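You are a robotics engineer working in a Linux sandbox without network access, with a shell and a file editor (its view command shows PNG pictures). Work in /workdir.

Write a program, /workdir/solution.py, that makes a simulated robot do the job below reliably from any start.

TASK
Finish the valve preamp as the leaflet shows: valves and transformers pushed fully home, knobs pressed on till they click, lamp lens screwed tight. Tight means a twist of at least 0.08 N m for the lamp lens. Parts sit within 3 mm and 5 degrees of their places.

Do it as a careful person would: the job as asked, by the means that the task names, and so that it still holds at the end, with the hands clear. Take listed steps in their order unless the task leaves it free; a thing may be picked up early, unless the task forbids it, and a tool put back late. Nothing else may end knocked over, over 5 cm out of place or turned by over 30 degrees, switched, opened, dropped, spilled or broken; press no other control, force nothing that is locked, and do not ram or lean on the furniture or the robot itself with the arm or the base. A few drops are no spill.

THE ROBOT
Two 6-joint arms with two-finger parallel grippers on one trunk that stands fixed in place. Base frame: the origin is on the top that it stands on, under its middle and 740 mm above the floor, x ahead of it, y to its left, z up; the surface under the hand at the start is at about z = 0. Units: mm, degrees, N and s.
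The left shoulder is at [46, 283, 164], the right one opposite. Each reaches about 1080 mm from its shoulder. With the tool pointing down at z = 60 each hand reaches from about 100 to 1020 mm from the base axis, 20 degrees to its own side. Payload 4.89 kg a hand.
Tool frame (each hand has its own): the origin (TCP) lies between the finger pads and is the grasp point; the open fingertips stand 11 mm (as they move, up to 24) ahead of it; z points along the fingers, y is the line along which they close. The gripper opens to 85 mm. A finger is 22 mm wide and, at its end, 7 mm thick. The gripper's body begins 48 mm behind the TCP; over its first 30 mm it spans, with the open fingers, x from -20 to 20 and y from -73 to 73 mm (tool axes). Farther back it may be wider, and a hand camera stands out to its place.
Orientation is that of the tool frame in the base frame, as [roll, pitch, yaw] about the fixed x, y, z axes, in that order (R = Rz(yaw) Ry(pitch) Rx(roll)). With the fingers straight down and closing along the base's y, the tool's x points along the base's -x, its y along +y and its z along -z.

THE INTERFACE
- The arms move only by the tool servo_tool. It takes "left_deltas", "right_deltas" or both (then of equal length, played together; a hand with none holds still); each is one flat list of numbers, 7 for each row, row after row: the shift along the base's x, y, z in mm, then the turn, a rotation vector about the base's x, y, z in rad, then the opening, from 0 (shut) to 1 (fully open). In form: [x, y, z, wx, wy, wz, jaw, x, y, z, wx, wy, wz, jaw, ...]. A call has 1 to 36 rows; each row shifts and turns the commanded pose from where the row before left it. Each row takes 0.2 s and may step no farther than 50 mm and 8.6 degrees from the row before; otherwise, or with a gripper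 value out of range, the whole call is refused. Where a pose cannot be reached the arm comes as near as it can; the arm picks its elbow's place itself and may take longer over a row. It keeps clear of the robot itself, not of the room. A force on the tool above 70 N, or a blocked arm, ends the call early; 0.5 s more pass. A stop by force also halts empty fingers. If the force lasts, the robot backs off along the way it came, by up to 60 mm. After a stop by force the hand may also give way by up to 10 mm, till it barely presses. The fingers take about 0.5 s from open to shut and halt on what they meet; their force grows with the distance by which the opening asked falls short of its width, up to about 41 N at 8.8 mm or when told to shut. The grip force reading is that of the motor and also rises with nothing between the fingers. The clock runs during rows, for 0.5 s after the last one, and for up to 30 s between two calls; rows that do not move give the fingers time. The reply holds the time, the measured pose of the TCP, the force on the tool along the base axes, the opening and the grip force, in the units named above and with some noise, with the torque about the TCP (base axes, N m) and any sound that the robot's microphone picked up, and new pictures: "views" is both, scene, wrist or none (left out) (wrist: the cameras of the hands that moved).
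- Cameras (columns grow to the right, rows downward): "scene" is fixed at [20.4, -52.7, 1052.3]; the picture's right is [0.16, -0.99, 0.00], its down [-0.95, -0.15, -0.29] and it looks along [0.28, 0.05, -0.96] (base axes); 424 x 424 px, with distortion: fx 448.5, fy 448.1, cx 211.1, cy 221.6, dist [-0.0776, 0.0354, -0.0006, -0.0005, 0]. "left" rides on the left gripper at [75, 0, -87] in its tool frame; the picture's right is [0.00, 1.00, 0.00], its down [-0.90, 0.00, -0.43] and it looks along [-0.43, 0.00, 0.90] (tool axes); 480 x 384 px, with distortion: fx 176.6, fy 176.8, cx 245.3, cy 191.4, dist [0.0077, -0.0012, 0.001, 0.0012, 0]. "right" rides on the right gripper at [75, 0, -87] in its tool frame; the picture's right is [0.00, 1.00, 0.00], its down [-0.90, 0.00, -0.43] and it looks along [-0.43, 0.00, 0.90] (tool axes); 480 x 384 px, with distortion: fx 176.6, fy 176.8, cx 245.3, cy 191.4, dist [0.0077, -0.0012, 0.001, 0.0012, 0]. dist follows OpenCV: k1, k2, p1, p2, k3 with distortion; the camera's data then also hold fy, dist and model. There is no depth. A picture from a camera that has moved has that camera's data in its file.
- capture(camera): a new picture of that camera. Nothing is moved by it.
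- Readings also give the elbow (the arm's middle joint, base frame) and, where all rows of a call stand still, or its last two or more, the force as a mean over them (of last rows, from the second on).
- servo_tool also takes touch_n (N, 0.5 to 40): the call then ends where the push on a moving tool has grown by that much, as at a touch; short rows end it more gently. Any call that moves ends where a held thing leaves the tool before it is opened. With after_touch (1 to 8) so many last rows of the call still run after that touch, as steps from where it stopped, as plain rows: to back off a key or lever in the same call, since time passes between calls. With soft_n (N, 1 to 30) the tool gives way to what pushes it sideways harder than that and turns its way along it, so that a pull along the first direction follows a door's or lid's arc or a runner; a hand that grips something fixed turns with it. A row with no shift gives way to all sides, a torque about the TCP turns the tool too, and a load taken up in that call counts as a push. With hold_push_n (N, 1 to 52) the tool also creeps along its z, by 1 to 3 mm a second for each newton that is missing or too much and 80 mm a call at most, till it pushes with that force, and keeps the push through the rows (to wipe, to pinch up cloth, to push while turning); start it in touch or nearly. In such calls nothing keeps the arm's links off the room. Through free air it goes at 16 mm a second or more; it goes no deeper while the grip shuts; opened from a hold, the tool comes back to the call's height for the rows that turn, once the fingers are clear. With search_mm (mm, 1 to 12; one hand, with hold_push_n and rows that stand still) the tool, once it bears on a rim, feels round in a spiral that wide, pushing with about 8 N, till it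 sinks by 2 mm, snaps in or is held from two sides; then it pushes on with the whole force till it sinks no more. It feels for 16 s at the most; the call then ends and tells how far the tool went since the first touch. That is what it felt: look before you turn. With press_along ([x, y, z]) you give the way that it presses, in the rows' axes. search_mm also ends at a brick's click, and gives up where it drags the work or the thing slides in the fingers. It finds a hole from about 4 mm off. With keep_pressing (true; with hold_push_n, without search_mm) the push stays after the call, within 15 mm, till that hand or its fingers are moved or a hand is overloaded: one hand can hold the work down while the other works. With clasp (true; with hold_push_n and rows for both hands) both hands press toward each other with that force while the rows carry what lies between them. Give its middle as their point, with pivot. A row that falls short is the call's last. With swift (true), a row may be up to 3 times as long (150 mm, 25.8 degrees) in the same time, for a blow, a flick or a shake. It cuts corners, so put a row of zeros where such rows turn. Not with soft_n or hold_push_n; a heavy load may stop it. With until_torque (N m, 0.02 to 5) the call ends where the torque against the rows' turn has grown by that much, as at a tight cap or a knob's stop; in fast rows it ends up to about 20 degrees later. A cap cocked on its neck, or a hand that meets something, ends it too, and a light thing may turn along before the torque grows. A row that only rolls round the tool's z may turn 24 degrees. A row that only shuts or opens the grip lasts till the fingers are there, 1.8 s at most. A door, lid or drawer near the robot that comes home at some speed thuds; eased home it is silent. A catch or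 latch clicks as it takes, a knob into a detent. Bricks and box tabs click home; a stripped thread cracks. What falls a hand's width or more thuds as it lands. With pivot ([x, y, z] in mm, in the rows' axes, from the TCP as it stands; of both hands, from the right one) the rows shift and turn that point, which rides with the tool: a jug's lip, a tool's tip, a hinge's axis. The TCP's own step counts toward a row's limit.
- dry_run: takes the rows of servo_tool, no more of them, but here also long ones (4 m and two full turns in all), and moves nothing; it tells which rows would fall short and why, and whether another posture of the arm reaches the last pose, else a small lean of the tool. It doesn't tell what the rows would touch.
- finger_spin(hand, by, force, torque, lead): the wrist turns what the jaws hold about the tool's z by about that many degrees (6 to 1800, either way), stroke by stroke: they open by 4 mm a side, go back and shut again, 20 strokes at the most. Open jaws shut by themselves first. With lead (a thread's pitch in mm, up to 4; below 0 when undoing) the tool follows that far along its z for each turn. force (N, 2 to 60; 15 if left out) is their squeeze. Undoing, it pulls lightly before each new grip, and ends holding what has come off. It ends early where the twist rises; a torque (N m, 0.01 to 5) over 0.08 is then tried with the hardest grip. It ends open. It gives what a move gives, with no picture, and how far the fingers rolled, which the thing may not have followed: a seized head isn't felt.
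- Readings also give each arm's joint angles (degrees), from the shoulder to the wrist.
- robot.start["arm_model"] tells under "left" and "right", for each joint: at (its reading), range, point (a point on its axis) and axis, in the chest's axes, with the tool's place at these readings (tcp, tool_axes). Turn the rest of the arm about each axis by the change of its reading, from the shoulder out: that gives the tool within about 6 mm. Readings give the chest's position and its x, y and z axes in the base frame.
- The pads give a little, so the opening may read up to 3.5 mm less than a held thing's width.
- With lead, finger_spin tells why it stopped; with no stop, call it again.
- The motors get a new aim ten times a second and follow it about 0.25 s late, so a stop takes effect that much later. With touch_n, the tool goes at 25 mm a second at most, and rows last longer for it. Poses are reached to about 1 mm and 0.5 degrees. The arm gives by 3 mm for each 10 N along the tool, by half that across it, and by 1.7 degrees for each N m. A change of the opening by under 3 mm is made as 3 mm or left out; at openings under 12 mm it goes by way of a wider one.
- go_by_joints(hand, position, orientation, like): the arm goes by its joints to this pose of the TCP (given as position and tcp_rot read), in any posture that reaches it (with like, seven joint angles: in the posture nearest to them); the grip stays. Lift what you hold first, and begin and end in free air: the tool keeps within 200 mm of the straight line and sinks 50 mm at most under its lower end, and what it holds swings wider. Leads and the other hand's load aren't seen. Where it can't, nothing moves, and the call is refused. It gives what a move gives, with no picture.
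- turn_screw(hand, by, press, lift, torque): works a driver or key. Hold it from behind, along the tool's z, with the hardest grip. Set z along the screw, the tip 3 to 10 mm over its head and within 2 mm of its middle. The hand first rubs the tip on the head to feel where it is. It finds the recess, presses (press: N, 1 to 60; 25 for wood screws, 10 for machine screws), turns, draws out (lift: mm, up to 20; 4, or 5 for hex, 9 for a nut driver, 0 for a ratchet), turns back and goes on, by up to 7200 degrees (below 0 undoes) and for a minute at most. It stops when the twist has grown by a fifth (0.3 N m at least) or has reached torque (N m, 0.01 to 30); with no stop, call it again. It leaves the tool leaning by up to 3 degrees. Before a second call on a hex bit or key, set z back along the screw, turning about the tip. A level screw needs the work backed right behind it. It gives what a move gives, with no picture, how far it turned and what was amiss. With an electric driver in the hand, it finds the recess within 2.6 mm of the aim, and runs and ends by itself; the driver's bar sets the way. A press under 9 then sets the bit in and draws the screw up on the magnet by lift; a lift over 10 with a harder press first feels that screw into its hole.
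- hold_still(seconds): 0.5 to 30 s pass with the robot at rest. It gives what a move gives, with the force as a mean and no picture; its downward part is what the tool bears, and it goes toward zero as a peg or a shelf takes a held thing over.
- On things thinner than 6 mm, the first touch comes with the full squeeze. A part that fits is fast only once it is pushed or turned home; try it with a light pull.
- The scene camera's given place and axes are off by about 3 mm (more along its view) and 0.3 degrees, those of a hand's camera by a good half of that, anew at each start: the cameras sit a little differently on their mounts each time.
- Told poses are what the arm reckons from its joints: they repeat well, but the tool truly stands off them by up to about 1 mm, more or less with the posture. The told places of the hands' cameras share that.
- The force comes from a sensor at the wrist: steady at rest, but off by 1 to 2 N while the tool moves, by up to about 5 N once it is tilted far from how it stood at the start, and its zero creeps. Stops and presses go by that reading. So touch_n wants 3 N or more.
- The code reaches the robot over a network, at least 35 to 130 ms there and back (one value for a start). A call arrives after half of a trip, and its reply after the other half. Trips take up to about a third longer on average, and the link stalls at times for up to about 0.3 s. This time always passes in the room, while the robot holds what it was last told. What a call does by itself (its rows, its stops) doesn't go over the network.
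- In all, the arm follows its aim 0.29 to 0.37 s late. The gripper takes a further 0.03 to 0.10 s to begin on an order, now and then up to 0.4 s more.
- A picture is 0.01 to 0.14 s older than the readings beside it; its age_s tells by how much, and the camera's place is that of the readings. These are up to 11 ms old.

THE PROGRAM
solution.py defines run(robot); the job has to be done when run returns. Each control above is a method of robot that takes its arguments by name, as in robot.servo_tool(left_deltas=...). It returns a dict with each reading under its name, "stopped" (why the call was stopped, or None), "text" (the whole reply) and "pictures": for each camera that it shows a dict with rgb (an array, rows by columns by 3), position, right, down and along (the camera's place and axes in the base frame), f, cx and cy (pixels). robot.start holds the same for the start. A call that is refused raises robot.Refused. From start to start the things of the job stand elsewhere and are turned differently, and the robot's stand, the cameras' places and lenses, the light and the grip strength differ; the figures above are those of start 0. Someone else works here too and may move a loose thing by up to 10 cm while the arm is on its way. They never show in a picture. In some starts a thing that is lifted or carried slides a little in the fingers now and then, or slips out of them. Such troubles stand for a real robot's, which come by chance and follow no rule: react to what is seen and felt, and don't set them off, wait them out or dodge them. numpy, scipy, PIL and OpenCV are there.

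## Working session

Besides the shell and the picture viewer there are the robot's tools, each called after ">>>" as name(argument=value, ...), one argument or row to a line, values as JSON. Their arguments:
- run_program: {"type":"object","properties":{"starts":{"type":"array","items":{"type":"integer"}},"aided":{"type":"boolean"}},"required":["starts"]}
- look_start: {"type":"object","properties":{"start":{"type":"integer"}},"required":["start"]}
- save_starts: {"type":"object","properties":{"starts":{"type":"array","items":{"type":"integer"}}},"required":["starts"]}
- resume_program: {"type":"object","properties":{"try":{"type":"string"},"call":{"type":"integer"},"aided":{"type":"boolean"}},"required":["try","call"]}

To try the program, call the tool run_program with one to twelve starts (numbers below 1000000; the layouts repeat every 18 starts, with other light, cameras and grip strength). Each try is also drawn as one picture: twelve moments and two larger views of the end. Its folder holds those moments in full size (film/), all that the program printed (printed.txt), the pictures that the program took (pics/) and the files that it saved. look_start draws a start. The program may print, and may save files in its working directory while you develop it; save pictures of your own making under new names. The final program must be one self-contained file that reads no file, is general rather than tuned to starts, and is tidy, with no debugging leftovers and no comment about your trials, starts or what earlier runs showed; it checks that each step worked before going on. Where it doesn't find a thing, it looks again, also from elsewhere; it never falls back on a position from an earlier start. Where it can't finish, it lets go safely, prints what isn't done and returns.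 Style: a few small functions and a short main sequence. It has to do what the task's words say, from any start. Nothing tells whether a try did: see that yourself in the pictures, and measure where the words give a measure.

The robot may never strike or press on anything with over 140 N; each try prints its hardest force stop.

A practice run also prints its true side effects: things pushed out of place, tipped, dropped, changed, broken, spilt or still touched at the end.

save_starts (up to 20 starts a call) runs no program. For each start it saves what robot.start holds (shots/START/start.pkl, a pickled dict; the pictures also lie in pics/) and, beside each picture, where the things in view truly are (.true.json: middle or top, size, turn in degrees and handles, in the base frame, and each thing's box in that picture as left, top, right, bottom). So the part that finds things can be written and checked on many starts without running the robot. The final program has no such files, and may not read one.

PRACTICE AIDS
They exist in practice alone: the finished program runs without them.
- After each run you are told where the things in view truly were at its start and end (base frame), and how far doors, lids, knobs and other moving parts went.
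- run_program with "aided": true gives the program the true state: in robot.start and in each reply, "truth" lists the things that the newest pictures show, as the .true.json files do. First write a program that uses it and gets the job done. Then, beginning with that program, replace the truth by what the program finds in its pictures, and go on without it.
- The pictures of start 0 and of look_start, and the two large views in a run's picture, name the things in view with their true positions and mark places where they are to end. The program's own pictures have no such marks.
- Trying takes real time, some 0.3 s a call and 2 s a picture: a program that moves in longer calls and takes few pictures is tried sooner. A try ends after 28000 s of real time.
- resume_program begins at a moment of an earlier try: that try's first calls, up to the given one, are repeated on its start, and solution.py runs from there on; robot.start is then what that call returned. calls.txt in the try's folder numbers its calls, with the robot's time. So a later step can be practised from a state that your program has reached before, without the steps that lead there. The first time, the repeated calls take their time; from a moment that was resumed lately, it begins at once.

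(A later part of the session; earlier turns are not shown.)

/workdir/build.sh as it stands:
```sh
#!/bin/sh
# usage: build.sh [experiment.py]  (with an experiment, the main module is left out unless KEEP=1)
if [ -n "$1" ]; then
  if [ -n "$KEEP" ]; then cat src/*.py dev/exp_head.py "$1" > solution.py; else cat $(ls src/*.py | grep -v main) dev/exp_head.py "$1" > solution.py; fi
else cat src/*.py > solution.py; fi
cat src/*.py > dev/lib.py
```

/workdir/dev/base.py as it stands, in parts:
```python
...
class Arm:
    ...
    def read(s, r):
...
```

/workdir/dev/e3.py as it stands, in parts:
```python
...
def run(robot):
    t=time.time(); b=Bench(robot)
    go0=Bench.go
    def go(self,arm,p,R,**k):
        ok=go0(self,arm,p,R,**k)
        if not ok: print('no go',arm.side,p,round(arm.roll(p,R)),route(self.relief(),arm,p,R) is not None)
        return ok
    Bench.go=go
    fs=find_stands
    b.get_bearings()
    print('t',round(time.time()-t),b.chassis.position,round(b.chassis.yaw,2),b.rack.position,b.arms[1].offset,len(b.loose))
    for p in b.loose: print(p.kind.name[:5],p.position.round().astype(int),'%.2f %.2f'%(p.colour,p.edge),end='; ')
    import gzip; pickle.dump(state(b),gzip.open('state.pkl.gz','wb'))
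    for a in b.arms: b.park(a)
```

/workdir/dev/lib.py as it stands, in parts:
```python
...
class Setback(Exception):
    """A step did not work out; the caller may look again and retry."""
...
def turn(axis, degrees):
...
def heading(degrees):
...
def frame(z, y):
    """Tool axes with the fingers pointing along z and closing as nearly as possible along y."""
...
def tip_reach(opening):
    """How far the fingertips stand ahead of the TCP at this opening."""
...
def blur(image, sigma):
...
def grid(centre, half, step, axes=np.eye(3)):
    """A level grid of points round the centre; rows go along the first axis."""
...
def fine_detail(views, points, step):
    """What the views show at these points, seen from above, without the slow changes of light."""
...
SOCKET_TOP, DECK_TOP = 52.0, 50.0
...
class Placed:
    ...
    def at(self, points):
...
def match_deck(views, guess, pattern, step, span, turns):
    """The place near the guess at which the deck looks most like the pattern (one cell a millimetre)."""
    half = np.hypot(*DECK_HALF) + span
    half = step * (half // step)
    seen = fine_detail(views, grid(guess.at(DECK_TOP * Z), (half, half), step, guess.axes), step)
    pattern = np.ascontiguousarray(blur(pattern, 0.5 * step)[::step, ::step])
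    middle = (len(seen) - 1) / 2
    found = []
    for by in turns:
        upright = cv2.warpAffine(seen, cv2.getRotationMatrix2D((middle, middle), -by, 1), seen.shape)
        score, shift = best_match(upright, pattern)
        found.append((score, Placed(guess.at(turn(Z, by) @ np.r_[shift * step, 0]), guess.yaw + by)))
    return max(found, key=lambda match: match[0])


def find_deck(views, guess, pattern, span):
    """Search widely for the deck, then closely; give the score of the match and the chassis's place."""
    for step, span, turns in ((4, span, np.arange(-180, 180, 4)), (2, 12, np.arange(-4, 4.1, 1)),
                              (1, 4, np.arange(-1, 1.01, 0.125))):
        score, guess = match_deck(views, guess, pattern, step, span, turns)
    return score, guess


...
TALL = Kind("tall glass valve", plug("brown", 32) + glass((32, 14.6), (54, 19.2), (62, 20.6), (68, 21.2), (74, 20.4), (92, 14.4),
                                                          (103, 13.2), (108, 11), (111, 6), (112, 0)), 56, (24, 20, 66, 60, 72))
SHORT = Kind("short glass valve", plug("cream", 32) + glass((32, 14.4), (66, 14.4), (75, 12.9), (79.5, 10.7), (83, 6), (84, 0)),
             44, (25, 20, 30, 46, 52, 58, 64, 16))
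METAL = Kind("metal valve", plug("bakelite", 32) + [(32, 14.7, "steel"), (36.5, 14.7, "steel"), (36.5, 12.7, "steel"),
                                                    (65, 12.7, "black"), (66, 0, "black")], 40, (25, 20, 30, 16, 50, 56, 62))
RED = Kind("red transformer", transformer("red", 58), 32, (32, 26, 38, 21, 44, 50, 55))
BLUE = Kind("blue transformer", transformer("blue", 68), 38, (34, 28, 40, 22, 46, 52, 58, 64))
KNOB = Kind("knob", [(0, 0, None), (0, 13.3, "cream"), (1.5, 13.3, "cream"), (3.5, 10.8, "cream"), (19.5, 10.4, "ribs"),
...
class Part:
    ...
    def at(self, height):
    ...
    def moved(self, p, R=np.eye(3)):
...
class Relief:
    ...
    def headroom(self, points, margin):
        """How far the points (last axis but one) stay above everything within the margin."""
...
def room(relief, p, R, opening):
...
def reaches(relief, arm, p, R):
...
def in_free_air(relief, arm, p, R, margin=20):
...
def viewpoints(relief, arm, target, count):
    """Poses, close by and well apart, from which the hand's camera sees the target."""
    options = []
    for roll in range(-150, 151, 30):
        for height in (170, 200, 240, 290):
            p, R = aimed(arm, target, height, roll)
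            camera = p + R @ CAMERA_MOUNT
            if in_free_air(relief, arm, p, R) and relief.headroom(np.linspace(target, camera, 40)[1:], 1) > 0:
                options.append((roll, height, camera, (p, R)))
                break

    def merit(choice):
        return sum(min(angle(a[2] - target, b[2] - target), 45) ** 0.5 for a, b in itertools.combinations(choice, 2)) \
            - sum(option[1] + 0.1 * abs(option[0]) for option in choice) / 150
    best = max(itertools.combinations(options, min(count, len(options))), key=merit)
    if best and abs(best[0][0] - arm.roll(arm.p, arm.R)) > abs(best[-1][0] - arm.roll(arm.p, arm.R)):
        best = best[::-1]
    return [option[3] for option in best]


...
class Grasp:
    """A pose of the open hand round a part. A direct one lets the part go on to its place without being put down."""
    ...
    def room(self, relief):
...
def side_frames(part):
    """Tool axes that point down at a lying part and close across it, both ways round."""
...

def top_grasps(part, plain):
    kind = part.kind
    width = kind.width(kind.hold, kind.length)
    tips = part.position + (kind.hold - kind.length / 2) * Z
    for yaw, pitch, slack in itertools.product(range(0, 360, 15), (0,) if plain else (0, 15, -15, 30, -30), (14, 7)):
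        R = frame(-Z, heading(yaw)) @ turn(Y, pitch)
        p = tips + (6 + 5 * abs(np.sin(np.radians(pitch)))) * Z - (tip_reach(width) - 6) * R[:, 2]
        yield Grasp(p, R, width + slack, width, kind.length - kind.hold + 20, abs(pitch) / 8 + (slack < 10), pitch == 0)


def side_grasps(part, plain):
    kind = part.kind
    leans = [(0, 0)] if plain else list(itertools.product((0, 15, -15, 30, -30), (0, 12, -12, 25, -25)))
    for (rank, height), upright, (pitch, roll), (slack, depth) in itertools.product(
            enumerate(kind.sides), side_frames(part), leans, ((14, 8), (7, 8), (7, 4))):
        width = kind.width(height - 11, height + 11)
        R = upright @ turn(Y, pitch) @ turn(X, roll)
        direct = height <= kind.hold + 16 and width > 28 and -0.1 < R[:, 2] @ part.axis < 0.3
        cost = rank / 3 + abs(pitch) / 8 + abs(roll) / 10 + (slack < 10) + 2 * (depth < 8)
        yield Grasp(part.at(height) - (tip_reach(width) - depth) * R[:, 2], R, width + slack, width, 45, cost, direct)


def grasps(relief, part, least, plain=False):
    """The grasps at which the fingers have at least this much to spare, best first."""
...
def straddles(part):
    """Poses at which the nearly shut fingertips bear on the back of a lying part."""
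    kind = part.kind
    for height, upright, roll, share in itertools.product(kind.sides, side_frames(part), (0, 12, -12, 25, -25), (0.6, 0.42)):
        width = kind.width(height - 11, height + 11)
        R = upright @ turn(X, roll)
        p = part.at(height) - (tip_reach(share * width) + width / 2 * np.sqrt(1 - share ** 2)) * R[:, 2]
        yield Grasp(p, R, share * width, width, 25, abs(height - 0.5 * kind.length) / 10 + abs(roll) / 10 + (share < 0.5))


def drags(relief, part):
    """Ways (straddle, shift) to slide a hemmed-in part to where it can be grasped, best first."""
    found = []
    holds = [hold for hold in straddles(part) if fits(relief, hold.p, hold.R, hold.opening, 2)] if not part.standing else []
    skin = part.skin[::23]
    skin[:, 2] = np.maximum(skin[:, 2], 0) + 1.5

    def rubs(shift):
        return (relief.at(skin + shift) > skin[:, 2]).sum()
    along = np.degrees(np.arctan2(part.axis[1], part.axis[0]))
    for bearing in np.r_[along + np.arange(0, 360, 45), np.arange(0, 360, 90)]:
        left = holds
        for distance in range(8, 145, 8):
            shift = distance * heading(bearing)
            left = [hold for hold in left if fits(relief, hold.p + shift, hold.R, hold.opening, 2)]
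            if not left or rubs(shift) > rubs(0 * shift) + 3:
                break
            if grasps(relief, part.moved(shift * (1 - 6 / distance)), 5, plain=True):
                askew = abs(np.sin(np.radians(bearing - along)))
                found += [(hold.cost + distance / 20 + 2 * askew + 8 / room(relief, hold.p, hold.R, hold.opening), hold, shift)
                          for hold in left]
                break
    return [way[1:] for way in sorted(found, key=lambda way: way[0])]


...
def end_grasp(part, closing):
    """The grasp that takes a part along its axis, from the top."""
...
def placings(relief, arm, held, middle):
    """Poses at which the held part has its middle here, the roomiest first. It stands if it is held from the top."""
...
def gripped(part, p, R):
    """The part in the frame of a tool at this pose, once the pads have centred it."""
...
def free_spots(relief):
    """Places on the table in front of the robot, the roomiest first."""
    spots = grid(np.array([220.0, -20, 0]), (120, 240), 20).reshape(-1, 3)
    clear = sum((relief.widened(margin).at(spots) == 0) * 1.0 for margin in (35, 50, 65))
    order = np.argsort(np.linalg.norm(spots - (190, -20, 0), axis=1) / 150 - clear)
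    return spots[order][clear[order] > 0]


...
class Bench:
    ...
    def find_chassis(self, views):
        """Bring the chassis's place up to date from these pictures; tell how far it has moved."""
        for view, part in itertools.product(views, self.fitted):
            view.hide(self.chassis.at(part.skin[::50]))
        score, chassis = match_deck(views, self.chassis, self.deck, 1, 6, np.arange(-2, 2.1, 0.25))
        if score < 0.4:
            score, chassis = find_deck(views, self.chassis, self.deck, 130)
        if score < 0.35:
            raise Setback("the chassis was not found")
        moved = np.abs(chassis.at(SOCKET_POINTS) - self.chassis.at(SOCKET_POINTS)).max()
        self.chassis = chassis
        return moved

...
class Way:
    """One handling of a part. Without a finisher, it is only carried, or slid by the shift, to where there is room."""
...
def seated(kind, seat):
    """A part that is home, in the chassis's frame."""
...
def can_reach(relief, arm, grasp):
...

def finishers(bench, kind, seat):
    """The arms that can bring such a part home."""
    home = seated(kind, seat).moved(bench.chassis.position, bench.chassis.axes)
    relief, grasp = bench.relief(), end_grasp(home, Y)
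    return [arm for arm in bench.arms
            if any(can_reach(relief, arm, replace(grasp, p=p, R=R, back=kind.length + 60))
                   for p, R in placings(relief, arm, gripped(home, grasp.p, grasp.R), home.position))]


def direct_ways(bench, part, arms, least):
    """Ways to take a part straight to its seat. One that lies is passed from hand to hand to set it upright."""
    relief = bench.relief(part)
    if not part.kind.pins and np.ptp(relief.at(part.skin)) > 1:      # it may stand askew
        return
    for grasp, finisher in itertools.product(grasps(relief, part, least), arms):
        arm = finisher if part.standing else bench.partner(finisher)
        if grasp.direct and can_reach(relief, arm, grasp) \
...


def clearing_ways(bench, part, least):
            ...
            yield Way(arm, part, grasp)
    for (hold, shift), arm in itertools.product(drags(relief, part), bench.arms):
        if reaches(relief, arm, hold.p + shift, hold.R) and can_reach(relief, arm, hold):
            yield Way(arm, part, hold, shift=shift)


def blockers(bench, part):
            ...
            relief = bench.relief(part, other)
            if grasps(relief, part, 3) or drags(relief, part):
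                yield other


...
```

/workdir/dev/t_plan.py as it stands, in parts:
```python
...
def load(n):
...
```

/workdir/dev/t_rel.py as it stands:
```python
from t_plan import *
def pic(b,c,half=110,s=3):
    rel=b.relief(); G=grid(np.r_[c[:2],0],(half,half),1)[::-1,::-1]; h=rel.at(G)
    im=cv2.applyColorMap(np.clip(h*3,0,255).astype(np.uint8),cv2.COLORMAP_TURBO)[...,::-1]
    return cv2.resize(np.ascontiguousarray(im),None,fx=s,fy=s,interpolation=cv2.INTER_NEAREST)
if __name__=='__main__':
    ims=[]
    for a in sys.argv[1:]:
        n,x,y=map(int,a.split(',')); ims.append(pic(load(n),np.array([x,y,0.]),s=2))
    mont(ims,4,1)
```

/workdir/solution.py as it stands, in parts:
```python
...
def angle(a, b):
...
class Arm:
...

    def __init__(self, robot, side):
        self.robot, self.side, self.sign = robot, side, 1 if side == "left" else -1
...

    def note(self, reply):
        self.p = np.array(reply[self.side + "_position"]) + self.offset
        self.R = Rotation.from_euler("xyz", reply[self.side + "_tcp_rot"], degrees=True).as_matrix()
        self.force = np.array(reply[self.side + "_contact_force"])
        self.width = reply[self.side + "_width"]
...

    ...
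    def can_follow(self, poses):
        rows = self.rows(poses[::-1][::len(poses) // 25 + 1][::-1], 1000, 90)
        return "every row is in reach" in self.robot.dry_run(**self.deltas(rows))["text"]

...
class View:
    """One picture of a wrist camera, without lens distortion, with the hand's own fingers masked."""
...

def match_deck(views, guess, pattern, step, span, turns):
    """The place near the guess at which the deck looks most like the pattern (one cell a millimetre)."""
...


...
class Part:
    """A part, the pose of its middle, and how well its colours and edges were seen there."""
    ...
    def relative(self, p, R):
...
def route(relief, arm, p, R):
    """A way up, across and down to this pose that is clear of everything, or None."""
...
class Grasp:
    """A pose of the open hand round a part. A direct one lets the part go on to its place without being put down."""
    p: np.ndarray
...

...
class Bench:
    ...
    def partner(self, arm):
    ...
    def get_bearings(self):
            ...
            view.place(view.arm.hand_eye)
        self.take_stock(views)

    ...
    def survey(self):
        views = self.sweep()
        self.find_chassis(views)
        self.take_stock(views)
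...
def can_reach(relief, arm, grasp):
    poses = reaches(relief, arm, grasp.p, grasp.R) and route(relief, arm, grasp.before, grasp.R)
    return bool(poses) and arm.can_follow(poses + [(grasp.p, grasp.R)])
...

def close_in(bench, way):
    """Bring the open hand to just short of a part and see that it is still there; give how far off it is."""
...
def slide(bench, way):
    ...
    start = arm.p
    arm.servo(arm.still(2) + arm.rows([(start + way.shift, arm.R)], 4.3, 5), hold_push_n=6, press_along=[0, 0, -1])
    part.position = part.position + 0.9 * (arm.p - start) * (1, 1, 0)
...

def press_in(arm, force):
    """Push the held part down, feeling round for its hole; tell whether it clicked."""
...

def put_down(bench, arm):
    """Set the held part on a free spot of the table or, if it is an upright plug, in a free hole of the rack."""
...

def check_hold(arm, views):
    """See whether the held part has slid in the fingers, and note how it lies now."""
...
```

```bash
cd /workdir && cat > dev/sub.py <<'E'
def sub(f,a,b):
    import glob
    f,=glob.glob(f'/workdir/src/{f}*.py'); s=open(f).read(); assert s.count(a)==1,(f,a,s.count(a)); open(f,'w').write(s.replace(a,b))
def cut(f,a,b,new):
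    import glob
    f,=glob.glob(f'/workdir/src/{f}*.py'); s=open(f).read(); i=s.index(a); j=s.index(b,i) if b else len(s); open(f,'w').write(s[:i]+new+s[j:])
E
cd dev; python - <<'E'
from sub import *
cut('60','def top_grasps','def side_grasps','''def top_grasps(part, plain):
    kind = part.kind
    width = kind.width(kind.hold, kind.length)
    for yaw, pitch, slack, lift in itertools.product(range(0, 360, 15), (0,) if plain else (0, 15, -15, 30, -30), (14, 7), (0, 3)):
        R = frame(-Z, heading(yaw)) @ turn(Y, pitch)
        p = part.at(kind.hold + lift + 6 + 5 * abs(np.sin(np.radians(pitch)))) - (tip_reach(width) - 6) * R[:, 2]
        yield Grasp(p, R, width + slack, width, kind.length - kind.hold + 20, abs(pitch) / 8 + (slack < 10) + lift, pitch == lift == 0)


''')
sub('60','def drags(relief, part):','def drags(relief, part, plain):')
sub('60','range(8, 145, 8)','range(8, 260, 8)')
sub('60','''part.moved(shift * (1 - 6 / distance)), 5, plain=True):''','''part.moved(shift * (1 - 6 / distance)), 5 if plain else 3, plain):''')
sub('60','''room(relief, hold.p, hold.R, hold.opening), hold, shift)
                          for hold in left]''','''room(relief, hold.p, hold.R, hold.opening),
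                           hold, shift * min(1, 110 / distance)) for hold in left]''')
sub('60','(35, 50, 65))','(35, 50, 70, 95))')
sub('75','''    for (hold, shift), arm in itertools.product(drags(relief, part), bench.arms):
        if reaches(relief, arm, hold.p + shift, hold.R) and can_reach(relief, arm, hold):
            yield Way(arm, part, hold, shift=shift)
''','''    for plain in (True, False):
        for (hold, shift), arm in itertools.product(drags(relief, part, plain), bench.arms):
            if reaches(relief, arm, hold.p + shift, hold.R) and can_reach(relief, arm, hold):
                yield Way(arm, part, hold, shift=shift)
''')
sub('75','''            if grasps(relief, part, 3) or drags(relief, part):''','''            if grasps(relief, part, 3) or drags(relief, part, True) or drags(relief, part, False):''')
E
cd ..; ./build.sh && cd dev && export OMP_NUM_THREADS=1 && (python t_plan.py 0 1 2 3 4 5 6 7 8 > /tmp/a.txt 2>&1 & python t_plan.py 9 10 11 12 13 14 15 16 17 > /tmp/b.txt 2>&1; wait; cat /tmp/a.txt /tmp/b.txt)
```

```text
0 7s/1 sho@283,-71 l room8 lean25 | met@314,-206 r room8 lean7 carry[ 169. -180.] | met@287,6 r room3 lean24 carry[ 167. -180.] | red@485,75 l room5 lean13 | turn[-45, 45]
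1 9s/1 L:DRIVER | sho@319,116 r room8 lean9 slide[-64.   0.] | sho@262,116 l room3 lean9 | the right arm can't bring the red transformer to its place | red@436,-139 l room5 lean3 out[-6. 10.] | kno@483,210 r room8 lean15 carry[ 145. -160.] | lam@299,-96 r room8 lean0 carry[ 140. -160.] | turn[-45, 45]
2 9s/2 red@215,76 r room8 lean2 carry[126. 180.] out[ -6. -10.] | sho@307,76 r room5 lean12 slide[-110.    0.] | sho@208,76 l room3 lean12 out[-12.   0.] | blu@325,-165 l room3 lean27 carry[134. 180.] | kno@432,65 r room3 lean0 | L:third shaft | turn[-45, 45]
3 7s/1 sho@284,-164 l room8 lean25 | sho@431,29 r room3 lean12 slide[-110.    0.] | sho@332,29 r room3 lean12 slide[-80.   0.] | sho@260,29 l room5 lean14 out[-12.   0.] | met@280,-24 l room3 lean12 | L:second shaft | kno@616,-165 r room5 lean15 carry[ 135. -160.] | turn[-45, 45]
4 16s/4 met@312,29 r room5 lean26 slide[110.   0.] | met@411,29 r room5 lean26 slide[72.  0.] | met@476,29 r room3 lean13 carry[183.  40.] | red@513,-109 r room8 lean2 slide[  1. -96.] | red@515,-196 r room8 lean25 | L:MIC IN | kno@251,10 r room8 lean0 carry[ 140. -160.] | turn[-45, 45]
5 7s/1 sho@75,-77 l room8 lean1 out[12.  0.] | met@312,-169 r room8 lean14 slide[-96.   1.] | met@226,-167 l room8 lean8 | blu@382,-165 l room3 lean25 | turn[-45, 45]
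6 9s/1 sho@342,-25 r room5 lean14 slide[103.  11.] | sho@436,-15 l room5 lean14 | met@126,-300 l room8 lean17 out[-6. 10.] | kno@202,-235 l room8 lean0 carry[100. 160.] | kno@104,-6 r room8 lean15 carry[105. 160.] | turn[-45, 45]
7 12s/3 sho@522,28 r room8 lean3 slide[-12. 109.] | sho@461,54 r room5 lean12 slide[22. -9.] | sho@511,126 l room3 lean12 | sho@481,46 l room8 lean12 | red@327,24 r room8 lean25 slide[-88.   2.] | red@247,26 l room5 lean14 out[ -6. -10.] | turn[-45, 45]
8 8s/1 tal@630,-188 l room5 lean14 | sho@464,24 l room8 lean25 | met@285,-223 l room8 lean7 out[-12.   0.] | red@358,26 r room5 lean25 slide[-110.    0.] | red@259,26 r room5 lean25 slide[-30.  12.] | red@233,37 l room5 lean3 out[ -6. -10.] | turn[-45, 45]
9 7s/1 sho@342,-124 l room3 lean11 | met@534,-65 l room5 lean4 | the right arm can't bring the red transformer to its place | turn[-45, 45]
10 7s/1 sho@284,-108 l room8 lean14 | met@292,-228 l room3 lean9 carry[189. 140.] | blu@369,24 r room8 lean25 slide[110.   2.] | blu@468,26 l room5 lean25 | kno@270,12 r room8 lean0 carry[ 140. -160.] | turn[-45, 45]
11 6s/1 sho@281,-30 l room8 lean13 | sho@351,25 r room5 lean13 slide[-104.    0.] | sho@257,25 l room5 lean10 | met@558,-150 r room5 lean25 slide[ -0. -40.] | met@558,-186 l room5 lean13 | blu@407,-210 l room3 lean25 | turn[-45, 45]
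12 9s/1 L:GAIN A | met@504,116 r room3 lean12 carry[ 157. -160.] | the right arm can't bring the red transformer to its place | red@443,-121 l room3 lean12 | L:second shaft | kno@98,2 r room8 lean15 carry[ 145. -160.] | turn[-45, 45]
13 8s/1 met@372,-218 r room5 lean25 slide[-96.   0.] | met@286,-218 l room3 lean2 | NO WAY metal valve ['right', 'left'] | red@485,24 r room5 lean25 carry[181. 220.] | L:MIC IN | L:second shaft | turn[-45, 45]
14 6s/1 sho@284,-102 r room8 lean26 | L:DRIVER | L:GAIN B | blu@479,32 l room3 lean12 | kno@368,16 r room3 lean0 | L:second shaft | kno@371,-203 r room2 lean0 | turn[-45, 45]
15 8s/1 L:RECTIFIER | sho@489,81 l room5 lean14 | sho@279,74 r room5 lean14 slide[-22. -10.] | sho@260,64 l room5 lean1 | met@286,-108 l room5 lean18 | met@599,-118 r room3 lean22 carry[202. -80.] | turn[-45, 45]
16 9s/1 sho@284,45 l room8 lean13 | met@433,-199 r room5 lean14 slide[ 0. 24.] | met@433,-178 r room3 lean8 carry[ 140. -188.] | kno@251,-31 r room8 lean0 carry[160. 160.] | kno@376,63 r room1 lean0 carry[160. 160.] | turn[-45, 45]
17 10s/1 sho@388,124 r room5 lean14 slide[-110.    0.] | sho@289,124 r room8 lean26 slide[-40.   4.] | sho@253,127 l room5 lean7 out[ -6. -10.] | L:GAIN B | the right arm can't bring the red transformer to its place | turn[-45, 45]
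```

```bash
cd /workdir/dev; python - <<'E'
from sub import *
cut('60','def top_grasps','def side_grasps','''def top_grasps(part, plain):
    kind = part.kind
    width = kind.width(kind.hold, kind.length)
    for yaw, pitch, aside, (slack, lift) in itertools.product(range(0, 360, 15), (0,) if plain else (0, 15, -15, 30, -30),
                                                              (0, 4, -4), ((14, 0), (7, 0), (10, 3))):
        R = frame(-Z, heading(yaw)) @ turn(Y, pitch)
        p = part.at(kind.hold + lift + 6 + 5 * abs(np.sin(np.radians(pitch)))) + R @ (aside, 0, 6 - tip_reach(width))
        cost = abs(pitch) / 8 + abs(aside) / 3 + (slack < 10) + lift
        yield Grasp(p, R, width + slack, width, kind.length - kind.hold + 20, cost, pitch == lift == 0)


''')
cut('75','def finishers','def direct_ways','''def finishers(bench, kind, seat):
    """The arms that can bring such a part home, with reach to spare if any can."""
    home = seated(kind, seat).moved(bench.chassis.position, bench.chassis.axes)
    relief, grasp = bench.relief(), end_grasp(home, Y)
    for height in (170, 80):
        arms = [arm for arm in bench.arms if any(can_reach(relief, arm, replace(grasp, p=p, R=R, back=height))
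                                                 for p, R in placings(relief, arm, gripped(home, grasp.p, grasp.R), home.position))]
        if arms:
            return arms
    raise Setback(f"no hand reaches {seat}")


''')
E
cd ..; ./build.sh; python dev/t_rel.py 13,430,-260 4,480,-40 7,480,40 12,500,110
```

```text
(no output)
```

View /workdir/pics/v.png

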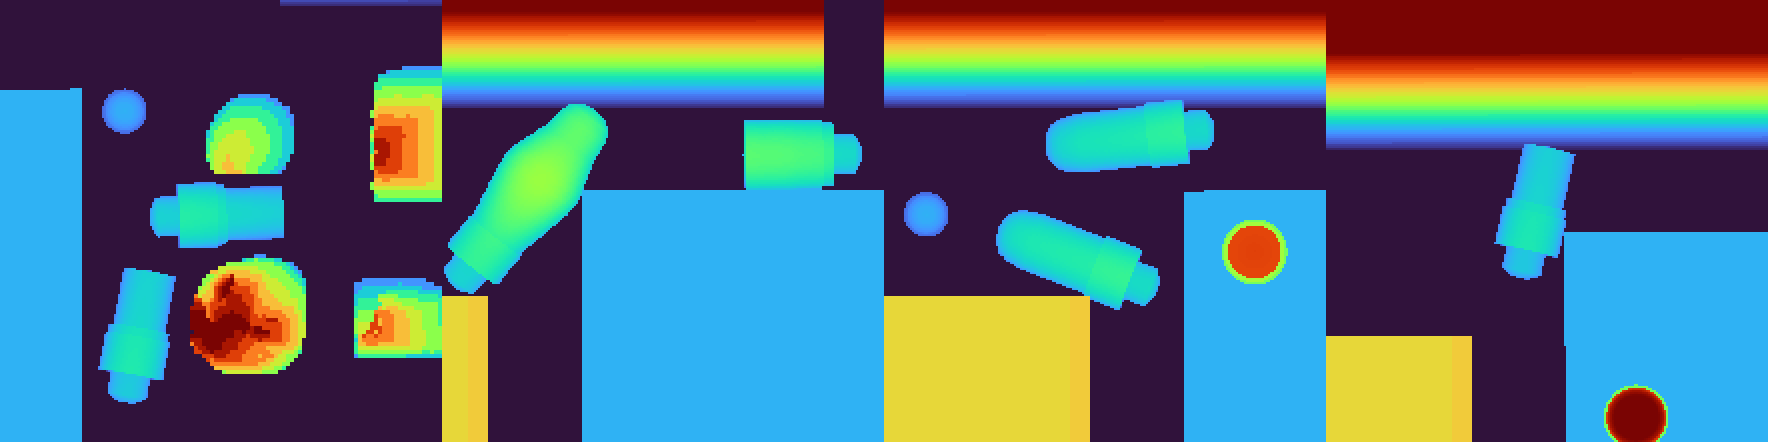

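```bash
cd /workdir/dev; python - <<'E'
from sub import *
import json
t=json.load(open('/workdir/shots/13/pics/000_scene.true.json'))
for x in [v for v in t.values() if isinstance(v,list)][0]: print(x['name'],x.get('centre'),x.get('size'),end='; ')
sub('40','(24, 20, 66, 60, 72))','(24, 20, 66, 60, 72, 10))')
sub('40','58, 64, 16))','58, 64, 16, 10))')
sub('40','50, 56, 62))','50, 56, 62, 10, 68))')
sub('40','44, 50, 55))','44, 50, 55, 13, 61))')
sub('40','52, 58, 64))','52, 58, 64, 13, 71))')
sub('60','direct = height <= kind.hold + 16 and','direct = 16 <= height <= kind.hold + 16 and')
sub('60','itertools.product(kind.sides, side_frames(part), (0, 12, -12, 25, -25), (0.6, 0.42)):','itertools.product(kind.sides, side_frames(part), (0, 12, -12, 25, -25), (0.6, 0.42)):')
E
cd ..; ./build.sh && cd dev && export OMP_NUM_THREADS=1 && (python t_plan.py 1 2 4 9 12 > /tmp/a.txt 2>&1 & python t_plan.py 13 14 16 17 > /tmp/b.txt 2>&1; wait; cat /tmp/a.txt /tmp/b.txt)
```

```text
tall glass valve [465.0, -95.0, 62.0] [43.0, 43.0, 112.0]; short glass valve [341.0, -95.0, 48.0] [32.0, 32.0, 84.0]; short glass valve [250.0, -64.0, 19.0] [32.0, 32.0, 84.0]; transformer module [486.0, 24.0, 17.0] [35.0, 35.0, 58.0]; metal valve [433.0, -257.0, 15.0] [32.0, 32.0, 66.0]; metal valve [371.0, -218.0, 15.0] [32.0, 32.0, 66.0]; transformer module [565.0, -214.0, 17.0] [35.0, 35.0, 68.0]; control knob [129.0, 102.0, 10.0] [27.0, 26.0, 20.0]; control knob [94.0, -73.0, 10.0] [27.0, 26.0, 20.0]; control knob [163.0, -243.0, 10.0] [27.0, 26.0, 20.0]; lamp lens [485.0, -212.0, 10.0] [22.0, 22.0, 20.0]; leaflet [634.0, -500.0, 133.0] [420.0, 193.0, 265.0]; felt block [470.0, -365.0, 13.0] [56.0, 66.0, 26.0]; leaflet [632.0, 84.0, 133.0] [420.0, 193.0, 265.0]; tweeter [470.0, -275.0, 12.0] [42.0, 42.0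, 24.0]; preamp chassis [350.0, 205.0, 52.0] [314.0, 184.0, 104.0]; 1 14s/1 L:DRIVER | sho@319,116 r room8 lean9 slide[-64.   0.] | sho@262,116 l room3 lean9 | the right arm can't bring the red transformer to its place | red@436,-139 l room5 lean3 out[-6. 10.] | kno@483,210 r room3 lean0 | lam@299,-96 r room8 lean0 carry[ 140. -160.] | turn[-45, 45]
2 13s/3 red@215,76 r room8 lean2 carry[126. 180.] out[ -6. -10.] | sho@307,76 r room5 lean12 slide[-104.    0.] | sho@214,76 l room3 lean28 out[ -6. -10.] | blu@325,-165 l room3 lean27 carry[134. 180.] | kno@432,65 r room5 lean0 | L:third shaft | turn[-45, 45]
4 13s/1 met@312,29 r room5 lean26 slide[110.   0.] | met@411,29 r room5 lean26 slide[88.  0.] | met@491,29 r room5 lean6 carry[195.  40.] | red@513,-109 r room8 lean2 slide[  1. -88.] | red@514,-189 r room8 lean25 | L:MIC IN | kno@251,10 r room8 lean0 carry[ 140. -160.] | turn[-45, 45]
9 11s/1 sho@342,-124 l room3 lean11 | met@534,-65 l room5 lean4 | the right arm can't bring the red transformer to its place | turn[-45, 45]
12 13s/1 L:GAIN A | met@504,116 r room3 lean12 carry[ 157. -160.] | the right arm can't bring the red transformer to its place | red@443,-121 l room3 lean12 | L:second shaft | kno@98,2 r room8 lean15 carry[ 145. -160.] | turn[-45, 45]
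13 15s/3 met@372,-218 r room5 lean12 slide[-79.  15.] | met@301,-205 l room3 lean2 | met@433,-258 r room5 lean17 carry[132. 220.] out[ 0. 12.] | L:GAIN B | red@485,24 r room5 lean25 carry[181. 220.] | L:MIC IN | L:second shaft | turn[-45, 45]
14 9s/1 sho@284,-102 r room8 lean26 | L:DRIVER | L:GAIN B | blu@479,32 l room3 lean12 | kno@371,-203 r room5 lean0 | kno@368,16 r room5 lean0 | L:third shaft | turn[-45, 45]
16 12s/1 sho@284,45 l room8 lean13 | met@433,-199 r room5 lean14 slide[ 0. 24.] | met@433,-178 r room3 lean8 carry[ 140. -188.] | kno@376,63 r room5 lean0 carry[164. 160.] | kno@251,-31 r room8 lean0 carry[160. 160.] | turn[-45, 45]
17 13s/1 sho@388,124 r room5 lean14 slide[-110.    0.] | sho@289,124 r room8 lean26 slide[-40.   4.] | sho@253,127 l room5 lean7 out[ -6. -10.] | L:GAIN B | the right arm can't bring the red transformer to its place | turn[-45, 45]
```

```bash
cd /workdir/dev; python - <<'E'
from sub import *
sub('75','poses = reaches(relief, arm, grasp.p, grasp.R) and route(','poses = all(reaches(relief, arm, p, grasp.R) for p in (grasp.p, grasp.before)) and route(')
E
cat > log.py <<'E'
import time, gzip, traceback
LOG=open('log.txt','w'); T0=time.time(); NOW={'t':0,'n':0,'truth':[],'pics':[]}
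def L(*a): print('%4d %4d'%(NOW['n'],NOW['t']),*a,file=LOG,flush=True)
def v(x,d=1): return '('+' '.join(f'{a:.{d}f}' for a in np.ravel(x))+')'
def tru(part):
    c=[t for t in NOW['truth'] if t.get('centre') and t['name'].split()[-1] in ('valve','module','knob','lens')]
    if not c: return ''
    t=min(c,key=lambda t:np.linalg.norm(part.position-t['centre'])); return f"err{v(part.position-t['centre'])} tilt{t.get('tilt')}"
class Spy:
    def __init__(s,r): s.r=r; s.start=r.start; s.Refused=r.Refused
    def __getattr__(s,k):
        def f(**kw):
            r=getattr(s.r,k)(**kw); NOW['n']+=1; NOW['t']=r.get('time_s',NOW['t'])
            if k=='capture': NOW['truth']=r.get('truth',[])
            extra=[l for l in r['text'].split('\n') if not l.startswith(('left','right','chest','time_s'))]
            if k=='dry_run':
                if 'every row is in reach' not in r['text']: L('  dry',list(kw)[0][0],r['text'][:110].replace('\n',' '))
            elif k!='capture' and (extra or 'hold_push_n' in kw):
                sd=kw.get('hand') or list(kw)[0].split('_')[0]
                L('  ',sd[0],v(r[sd+'_position']),'F',v(r[sd+'_contact_force']),'w',r[sd+'_width'],' / '.join(extra).replace("; the commanded pose now lies on the row's line, as far along as the tool got",'').replace('the force on the tool changed by as much as was asked','touch')[:230])
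            return r
        return f
def wrap(owner,name,pre=None,post=None):
    f=owner[name] if isinstance(owner,dict) else getattr(owner,name)
    def g(*a,**k):
        if pre: pre(*a,**k)
        r=f(*a,**k)
        if post: post(r,*a,**k)
        return r
    owner.__setitem__(name,g) if isinstance(owner,dict) else setattr(owner,name,g)
G=globals()
def state(b):
    P=lambda p:(p.kind.name,p.position,p.axes,p.colour,p.edge)
    return dict(chassis=(b.chassis.position,b.chassis.yaw),rack=(b.rack.position,b.rack.yaw),fixed=b.fixed.heights.astype(np.float16),deck=b.deck,
        loose=[P(p) for p in b.loose],fitted=[P(p) for p in b.fitted],arms={a.side:(a.hand_eye,a.offset,a.table_colour) for a in b.arms})
def p_(p): return f"{p.kind.name[:5]}{v(p.position,0)} ax{v(p.axis,2)} c{p.colour:.2f} e{p.edge:.2f}"
def stock(r,b,views):
    L('stock chassis',v(b.chassis.position),round(b.chassis.yaw,2),'rack',v(b.rack.position),'off',v(b.arms[1].offset),len(b.loose),'; '.join(p.kind.name[:3]+v(p.position,0) for p in b.loose))
    pickle.dump(state(b),gzip.open('state.pkl.gz','wb'))
wrap(Bench,'take_stock',post=stock)
wrap(Bench,'inspect',post=lambda r,b,a,p:L('inspect',a.side[0],p_(b.loose[-1]),'moved',v(b.loose[-1].position-p.position),tru(b.loose[-1])))
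_vi=View.__init__
def vi(s,arm,pic):
    _vi(s,arm,pic)
    if arm.table_colour is not None and SAVE:
        s.n=NOW['n']; o=BENCH[0].partner(arm)
        pickle.dump(dict(pic,rgb=cv2.imencode('.png',pic['rgb'])[1],p=arm.p-arm.offset,R=arm.R,width=arm.width,side=arm.side,other=(o.p,o.R,o.width),truth=NOW['truth'],
            held=[h and (h.kind.name,h.position,h.axes) for h in (arm.held,o.held)],fitted=len(BENCH[0].fitted)),open(f"v{NOW['n']:04d}.pkl",'wb'))
View.__init__=vi; BENCH=[]; SAVE=True
wrap(Bench,'__init__',post=lambda r,b,robot:BENCH.append(b))
def way_(b,w):
    g=w.grasp; L('WAY',w.arm.side[0],p_(w.part),f"room{g.room(b.relief(w.part))} lean{angle(g.R[:,2],-Z):.0f} at{(g.p-w.part.at(0))@w.part.axis:.0f} open{g.opening:.0f}",'fin '+w.finisher.side[0] if w.finisher else 'carry' if w.shift is None else 'slide'+v(w.shift,0))
wrap(G,'close_in',pre=way_,post=lambda r,b,w:L(' last look',v(r),'c%.2f e%.2f'%NOW['fit'][2:],tru(w.part)))
wrap(G,'refine',post=lambda r,*a,**k:NOW.update(fit=r))
wrap(G,'take',post=lambda r,a,p,g:L(' take',a.side[0],'w',a.width,'of',round(g.width,1),'miss',v(a.p-g.p),'F',v(a.force),'held',v(a.held.position),v(a.held.axis,2)))
def ch(r,a,views):
    f=Part(a.held.kind,*NOW['fit']); h=f.relative(a.p,a.R)
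    L(' hold',a.side[0],'was',v(NOW['held'].position),'fit',v(h.position),v(h.axis,2),'c%.2f e%.2f'%(f.colour,f.edge),'UPDATED' if a.held is not NOW['held'] else '',tru(NOW['held'].moved(a.p,a.R)))
wrap(G,'check_hold',pre=lambda a,v:NOW.update(held=a.held),post=ch)
wrap(G,'press_in',pre=lambda a,f:(NOW.update(p=a.p),L(' press',a.side[0],'foot',v(a.held.moved(a.p,a.R).at(0)),'y',v(a.R[:,1],2))),post=lambda r,a,f:L(' pressed',r,'foot',v(a.held.moved(a.p,a.R).at(0)),'went',v(a.p-NOW['p'])))
wrap(G,'put_down',post=lambda r,b,a:L(' put down',p_(b.loose[-1])))
wrap(G,'match_deck',post=lambda r,*a:NOW.update(deck=r[0]))
wrap(Bench,'find_chassis',post=lambda r,b,views:L(' chassis',len(views),'score %.2f'%NOW['deck'],v(b.chassis.position),round(b.chassis.yaw,2),'moved %.1f'%r,tru(b.fitted[-1].moved(b.chassis.position,b.chassis.axes)) if b.fitted else ''))
wrap(G,'fetch',pre=lambda b,k,s:L('=====',k.name,s,'real %d'%(time.time()-T0)))
wrap(G,'recover',pre=lambda b:L('RECOVER'))
_si=Setback.__init__
def si(s,m): _si(s,m); L('!!! SETBACK',m)
Setback.__init__=si
_run=run
def run(robot):
    try: _run(Spy(robot))
    except Exception: L(traceback.format_exc()); raise
    L('end real %d'%(time.time()-T0))
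E
cd ..; KEEP=1 ./build.sh dev/log.py; python -c "import ast;ast.parse(open('solution.py').read())"
```

```text
(no output)
```

>>> run_program(
  starts=[0,1],
  aided=true,
)

```text
start 0: the program ran to its end; ended at 914 s after 523 calls; force stops 0; side effects: none; picture: runs/017_start0/film.png
truly, at the start (base frame, mm): tall glass valve middle [465.0, -95.0, 62.0], turned -90.0 degrees; short glass valve middle [283.0, -70.0, 19.0], turned 169.0 degrees; short glass valve middle [196.0, -70.0, 16.0], turned -170.0 degrees; transformer module middle [486.0, 76.0, 17.0], turned -110.0 degrees; metal valve middle [287.0, 5.0, 19.0], turned 118.0 degrees; metal valve middle [314.0, -207.0, 16.0], turned -160.0 degrees; transformer module middle [572.0, -221.0, 17.0], turned -176.0 degrees; control knob middle [125.0, -1.0, 10.0], turned 14.0 degrees; control knob middle [224.0, 62.0, 10.0], turned 69.0 degrees; control knob middle [57.0, -69.0, 10.0], turned 136.0 degrees; lamp lens middle [175.0, 74.0, 10.0], turned -156.0 degrees; leaflet middle [634.0, 90.0, 133.0], turned -90.0 degrees; preamp chassis middle [350.0, 205.0, 52.0], turned -90.0 degrees; tweeter middle [470.0, -275.0, 12.0], turned -90.0 degrees; felt block middle [470.0, -365.0, 13.0], turned -90.0 degrees; woofer middle [380.0, -275.0, 19.0], turned -90.0 degrees
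truly, at the end (base frame, mm): tall glass valve middle [465.0, -95.0, 62.0], turned -90.0 degrees; short glass valve middle [283.0, -70.0, 19.0], turned 169.0 degrees; short glass valve middle [196.0, -70.0, 16.0], turned -170.0 degrees; transformer module middle [486.0, 76.0, 17.0], turned -110.0 degrees; metal valve middle [287.0, 5.0, 19.0], turned 118.0 degrees; metal valve middle [314.0, -207.0, 16.0], turned -160.0 degrees; transformer module middle [572.0, -221.0, 17.0], turned -176.0 degrees; control knob middle [125.0, -1.0, 10.0], turned 14.0 degrees; control knob middle [224.0, 62.0, 10.0], turned 69.0 degrees; control knob middle [57.0, -69.0, 10.0], turned 136.0 degrees; lamp lens middle [175.0, 74.0, 10.0], turned -156.0 degrees; leaflet middle [634.0, -500.0, 133.0], turned -90.0 degrees; speaker cabinet middle [341.0, -500.0, 50.0], turned -90.0 degrees; felt block middle [470.0, -365.0, 13.0], turned -90.0 degrees; crossover board middle [380.0, -365.0, 14.0], turned -90.0 degrees; baffle board middle [390.0, -670.0, 27.0], turned -90.0 degrees
Setback: there is no view of the tall glass valve
Setback: there is no view of the tall glass valve
Setback: there is no view of the tall glass valve
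Setback: there is no view of the tall glass valve
Setback: there is no view of the tall glass valve
Setback: there is no view of the tall glass valve
Not done: tall glass valve (RECTIFIER), short glass valve (DRIVER), short glass valve (OUTPUT), metal valve (GAIN A), metal valve (GAIN B), red transformer (MIC IN), blue transformer (LINE OUT), knob (first shaft), knob (second shaft), knob (third shaft), lamp lens (POWER)

start 1: the program ran to its end; ended at 891 s after 519 calls; force stops 0; side effects: none; picture: runs/017_start1/film.png
truly, at the start (base frame, mm): tall glass valve middle [465.0, 5.0, 62.0], turned -90.0 degrees; short glass valve middle [184.0, 205.0, 16.0], turned -74.0 degrees; short glass valve middle [318.0, 117.0, 16.0], turned 160.0 degrees; transformer module middle [437.0, -139.0, 18.0], turned -108.0 degrees; metal valve middle [574.0, -106.0, 16.0], turned -4.0 degrees; transformer module middle [158.0, -166.0, 17.0], turned 167.0 degrees; control knob middle [484.0, 211.0, 10.0], turned -138.0 degrees; control knob middle [272.0, 28.0, 14.0], turned -90.0 degrees; control knob middle [180.0, -83.0, 10.0], turned 117.0 degrees; lamp lens middle [299.0, -97.0, 13.0], turned -96.0 degrees; tweeter middle [470.0, -175.0, 12.0], turned -90.0 degrees; felt block middle [470.0, -265.0, 13.0], turned -90.0 degrees; woofer middle [380.0, -175.0, 19.0], turned -90.0 degrees; leaflet middle [634.0, -400.0, 133.0], turned -90.0 degrees; leaflet middle [628.0, 183.0, 133.0], turned -92.0 degrees; crossover board middle [380.0, -265.0, 14.0], turned -90.0 degrees
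truly, at the end (base frame, mm): tall glass valve middle [465.0, 5.0, 62.0], turned -90.0 degrees; short glass valve middle [184.0, 205.0, 16.0], turned -74.0 degrees; short glass valve middle [318.0, 117.0, 16.0], turned 160.0 degrees; transformer module middle [437.0, -139.0, 18.0], turned -108.0 degrees; metal valve middle [80.0, 158.0, 15.0], turned 109.0 degrees; metal valve middle [574.0, -106.0, 16.0], turned -4.0 degrees; transformer module middle [158.0, -166.0, 17.0], turned 167.0 degrees; control knob middle [484.0, 211.0, 10.0], turned -138.0 degrees; control knob middle [272.0, 28.0, 14.0], turned -90.0 degrees; control knob middle [180.0, -83.0, 10.0], turned 117.0 degrees; lamp lens middle [299.0, -97.0, 13.0], turned -96.0 degrees; leaflet middle [634.0, -400.0, 133.0], turned -90.0 degrees; baffle board middle [390.0, -570.0, 27.0], turned -90.0 degrees; speaker cabinet middle [341.0, -400.0, 50.0], turned -90.0 degrees; baffle rest middle [369.0, -570.0, 11.0], turned -90.0 degrees; felt block middle [470.0, -265.0, 13.0], turned -90.0 degrees
Setback: there is no view of the tall glass valve
Setback: there is no view of the tall glass valve
Setback: there is no view of the tall glass valve
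Setback: there is no view of the tall glass valve
Setback: there is no view of the tall glass valve
Setback: there is no view of the tall glass valve
Not done: tall glass valve (RECTIFIER), short glass valve (DRIVER), short glass valve (OUTPUT), metal valve (GAIN A), metal valve (GAIN B), red transformer (MIC IN), blue transformer (LINE OUT), knob (first shaft), knob (second shaft), knob (third shaft), lamp lens (POWER)
```

```bash
cd /workdir/dev; python - <<'E'
from sub import *
sub('60','''            if in_free_air(relief, arm, p, R) and relief.headroom(np.linspace(target, camera, 40)[1:], 1) > 0:''',
'''            if in_free_air(relief, arm, p, R) and relief.headroom(np.linspace(target, camera, 40)[12:], 1) > 0:''')
E
cd ..; cut -c1-330 runs/017_start0/log.txt | head -20; tail -1 runs/017_start0/log.txt; KEEP=1 ./build.sh dev/log.py; du -sh runs; df -h /workdir | tail -1
```

```text
 116  183 stock chassis (349.0 204.2 0.3) 0.07 rack (368.5 -96.0 0.0) off (-1.9 -0.7 -0.2) 11 tal(464 -96 62); blu(570 -221 17); red(484 74 17); sho(195 -71 15); sho(282 -71 19); met(313 -206 16); met(286 6 15); lam(174 73 10); kno(222 61 10); kno(123 -2 10); kno(56 -70 10)
 116  183 ===== tall glass valve RECTIFIER real 181
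 119  183 !!! SETBACK there is no view of the tall glass valve
 119  183 RECOVER
 194  314  chassis 24 score 0.77 (348.7 204.0 0.3) -0.18 moved 0.7 
 194  314 stock chassis (348.7 204.0 0.3) -0.18 rack (368.6 -96.0 0.0) off (-1.9 -0.7 -0.2) 11 tal(464 -96 62); blu(570 -221 17); red(484 74 17); sho(195 -71 16); sho(282 -71 19); met(313 -207 17); met(285 5 19); lam(174 73 10); kno(222 61 10); kno(123 -2 10); kno(56 -70 10)
 194  314 ===== tall glass valve RECTIFIER real 321
 199  352 !!! SETBACK there is no view of the tall glass valve
 199  352 RECOVER
 275  454  chassis 24 score 0.77 (348.5 204.1 0.3) 0.07 moved 0.7 
 275  454 stock chassis (348.5 204.1 0.3) 0.07 rack (368.6 -95.9 0.0) off (-1.9 -0.7 -0.2) 11 tal(464 -96 62); blu(570 -221 18); red(484 74 17); sho(195 -71 15); sho(282 -71 20); met(313 -206 15); met(286 5 16); lam(174 73 10); kno(222 61 10); kno(123 -2 10); kno(56 -70 10)
 275  454 ===== tall glass valve RECTIFIER real 464
 280  492 !!! SETBACK there is no view of the tall glass valve
 280  492 RECOVER
 356  595  chassis 24 score 0.77 (348.6 204.1 0.3) 0.07 moved 0.1 
 356  595 stock chassis (348.6 204.1 0.3) 0.07 rack (368.5 -96.0 0.0) off (-1.9 -0.7 -0.2) 11 tal(464 -96 62); blu(570 -221 17); red(484 74 17); sho(283 -68 18); sho(195 -71 15); met(313 -207 16); met(286 5 16); lam(174 73 10); kno(222 61 10); kno(123 -2 10); kno(56 -70 10)
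 356  595 ===== tall glass valve RECTIFIER real 605
 361  633 !!! SETBACK there is no view of the tall glass valve
 361  633 RECOVER
 437  735  chassis 24 score 0.78 (348.6 204.1 0.3) 0.07 moved 0.0 
 523  914 end real 914
1.4G	runs
/dev/vda        252G  3.4G   78G   5% /
```

```bash
cd /workdir/dev; python - <<'E'
from sub import *
sub('30','''    seen = fine_detail(views, grid(guess.at(DECK_TOP * Z), (half, half), step, guess.axes), step)
''','''    seen = blur(fine_detail(views, grid(guess.at(DECK_TOP * Z), (half, half), step, guess.axes), step), 0.8)
''')
sub('30','np.arange(-1, 1.01, 0.125)','np.arange(-1.05, 1.1, 0.1)')
sub('70','np.arange(-2, 2.1, 0.25)','np.arange(-2.05, 2.1, 0.1)')
E
cd ..; KEEP=1 ./build.sh dev/log.py; rm -f runs/017*/v*.pkl
```

```text
(no output)
```

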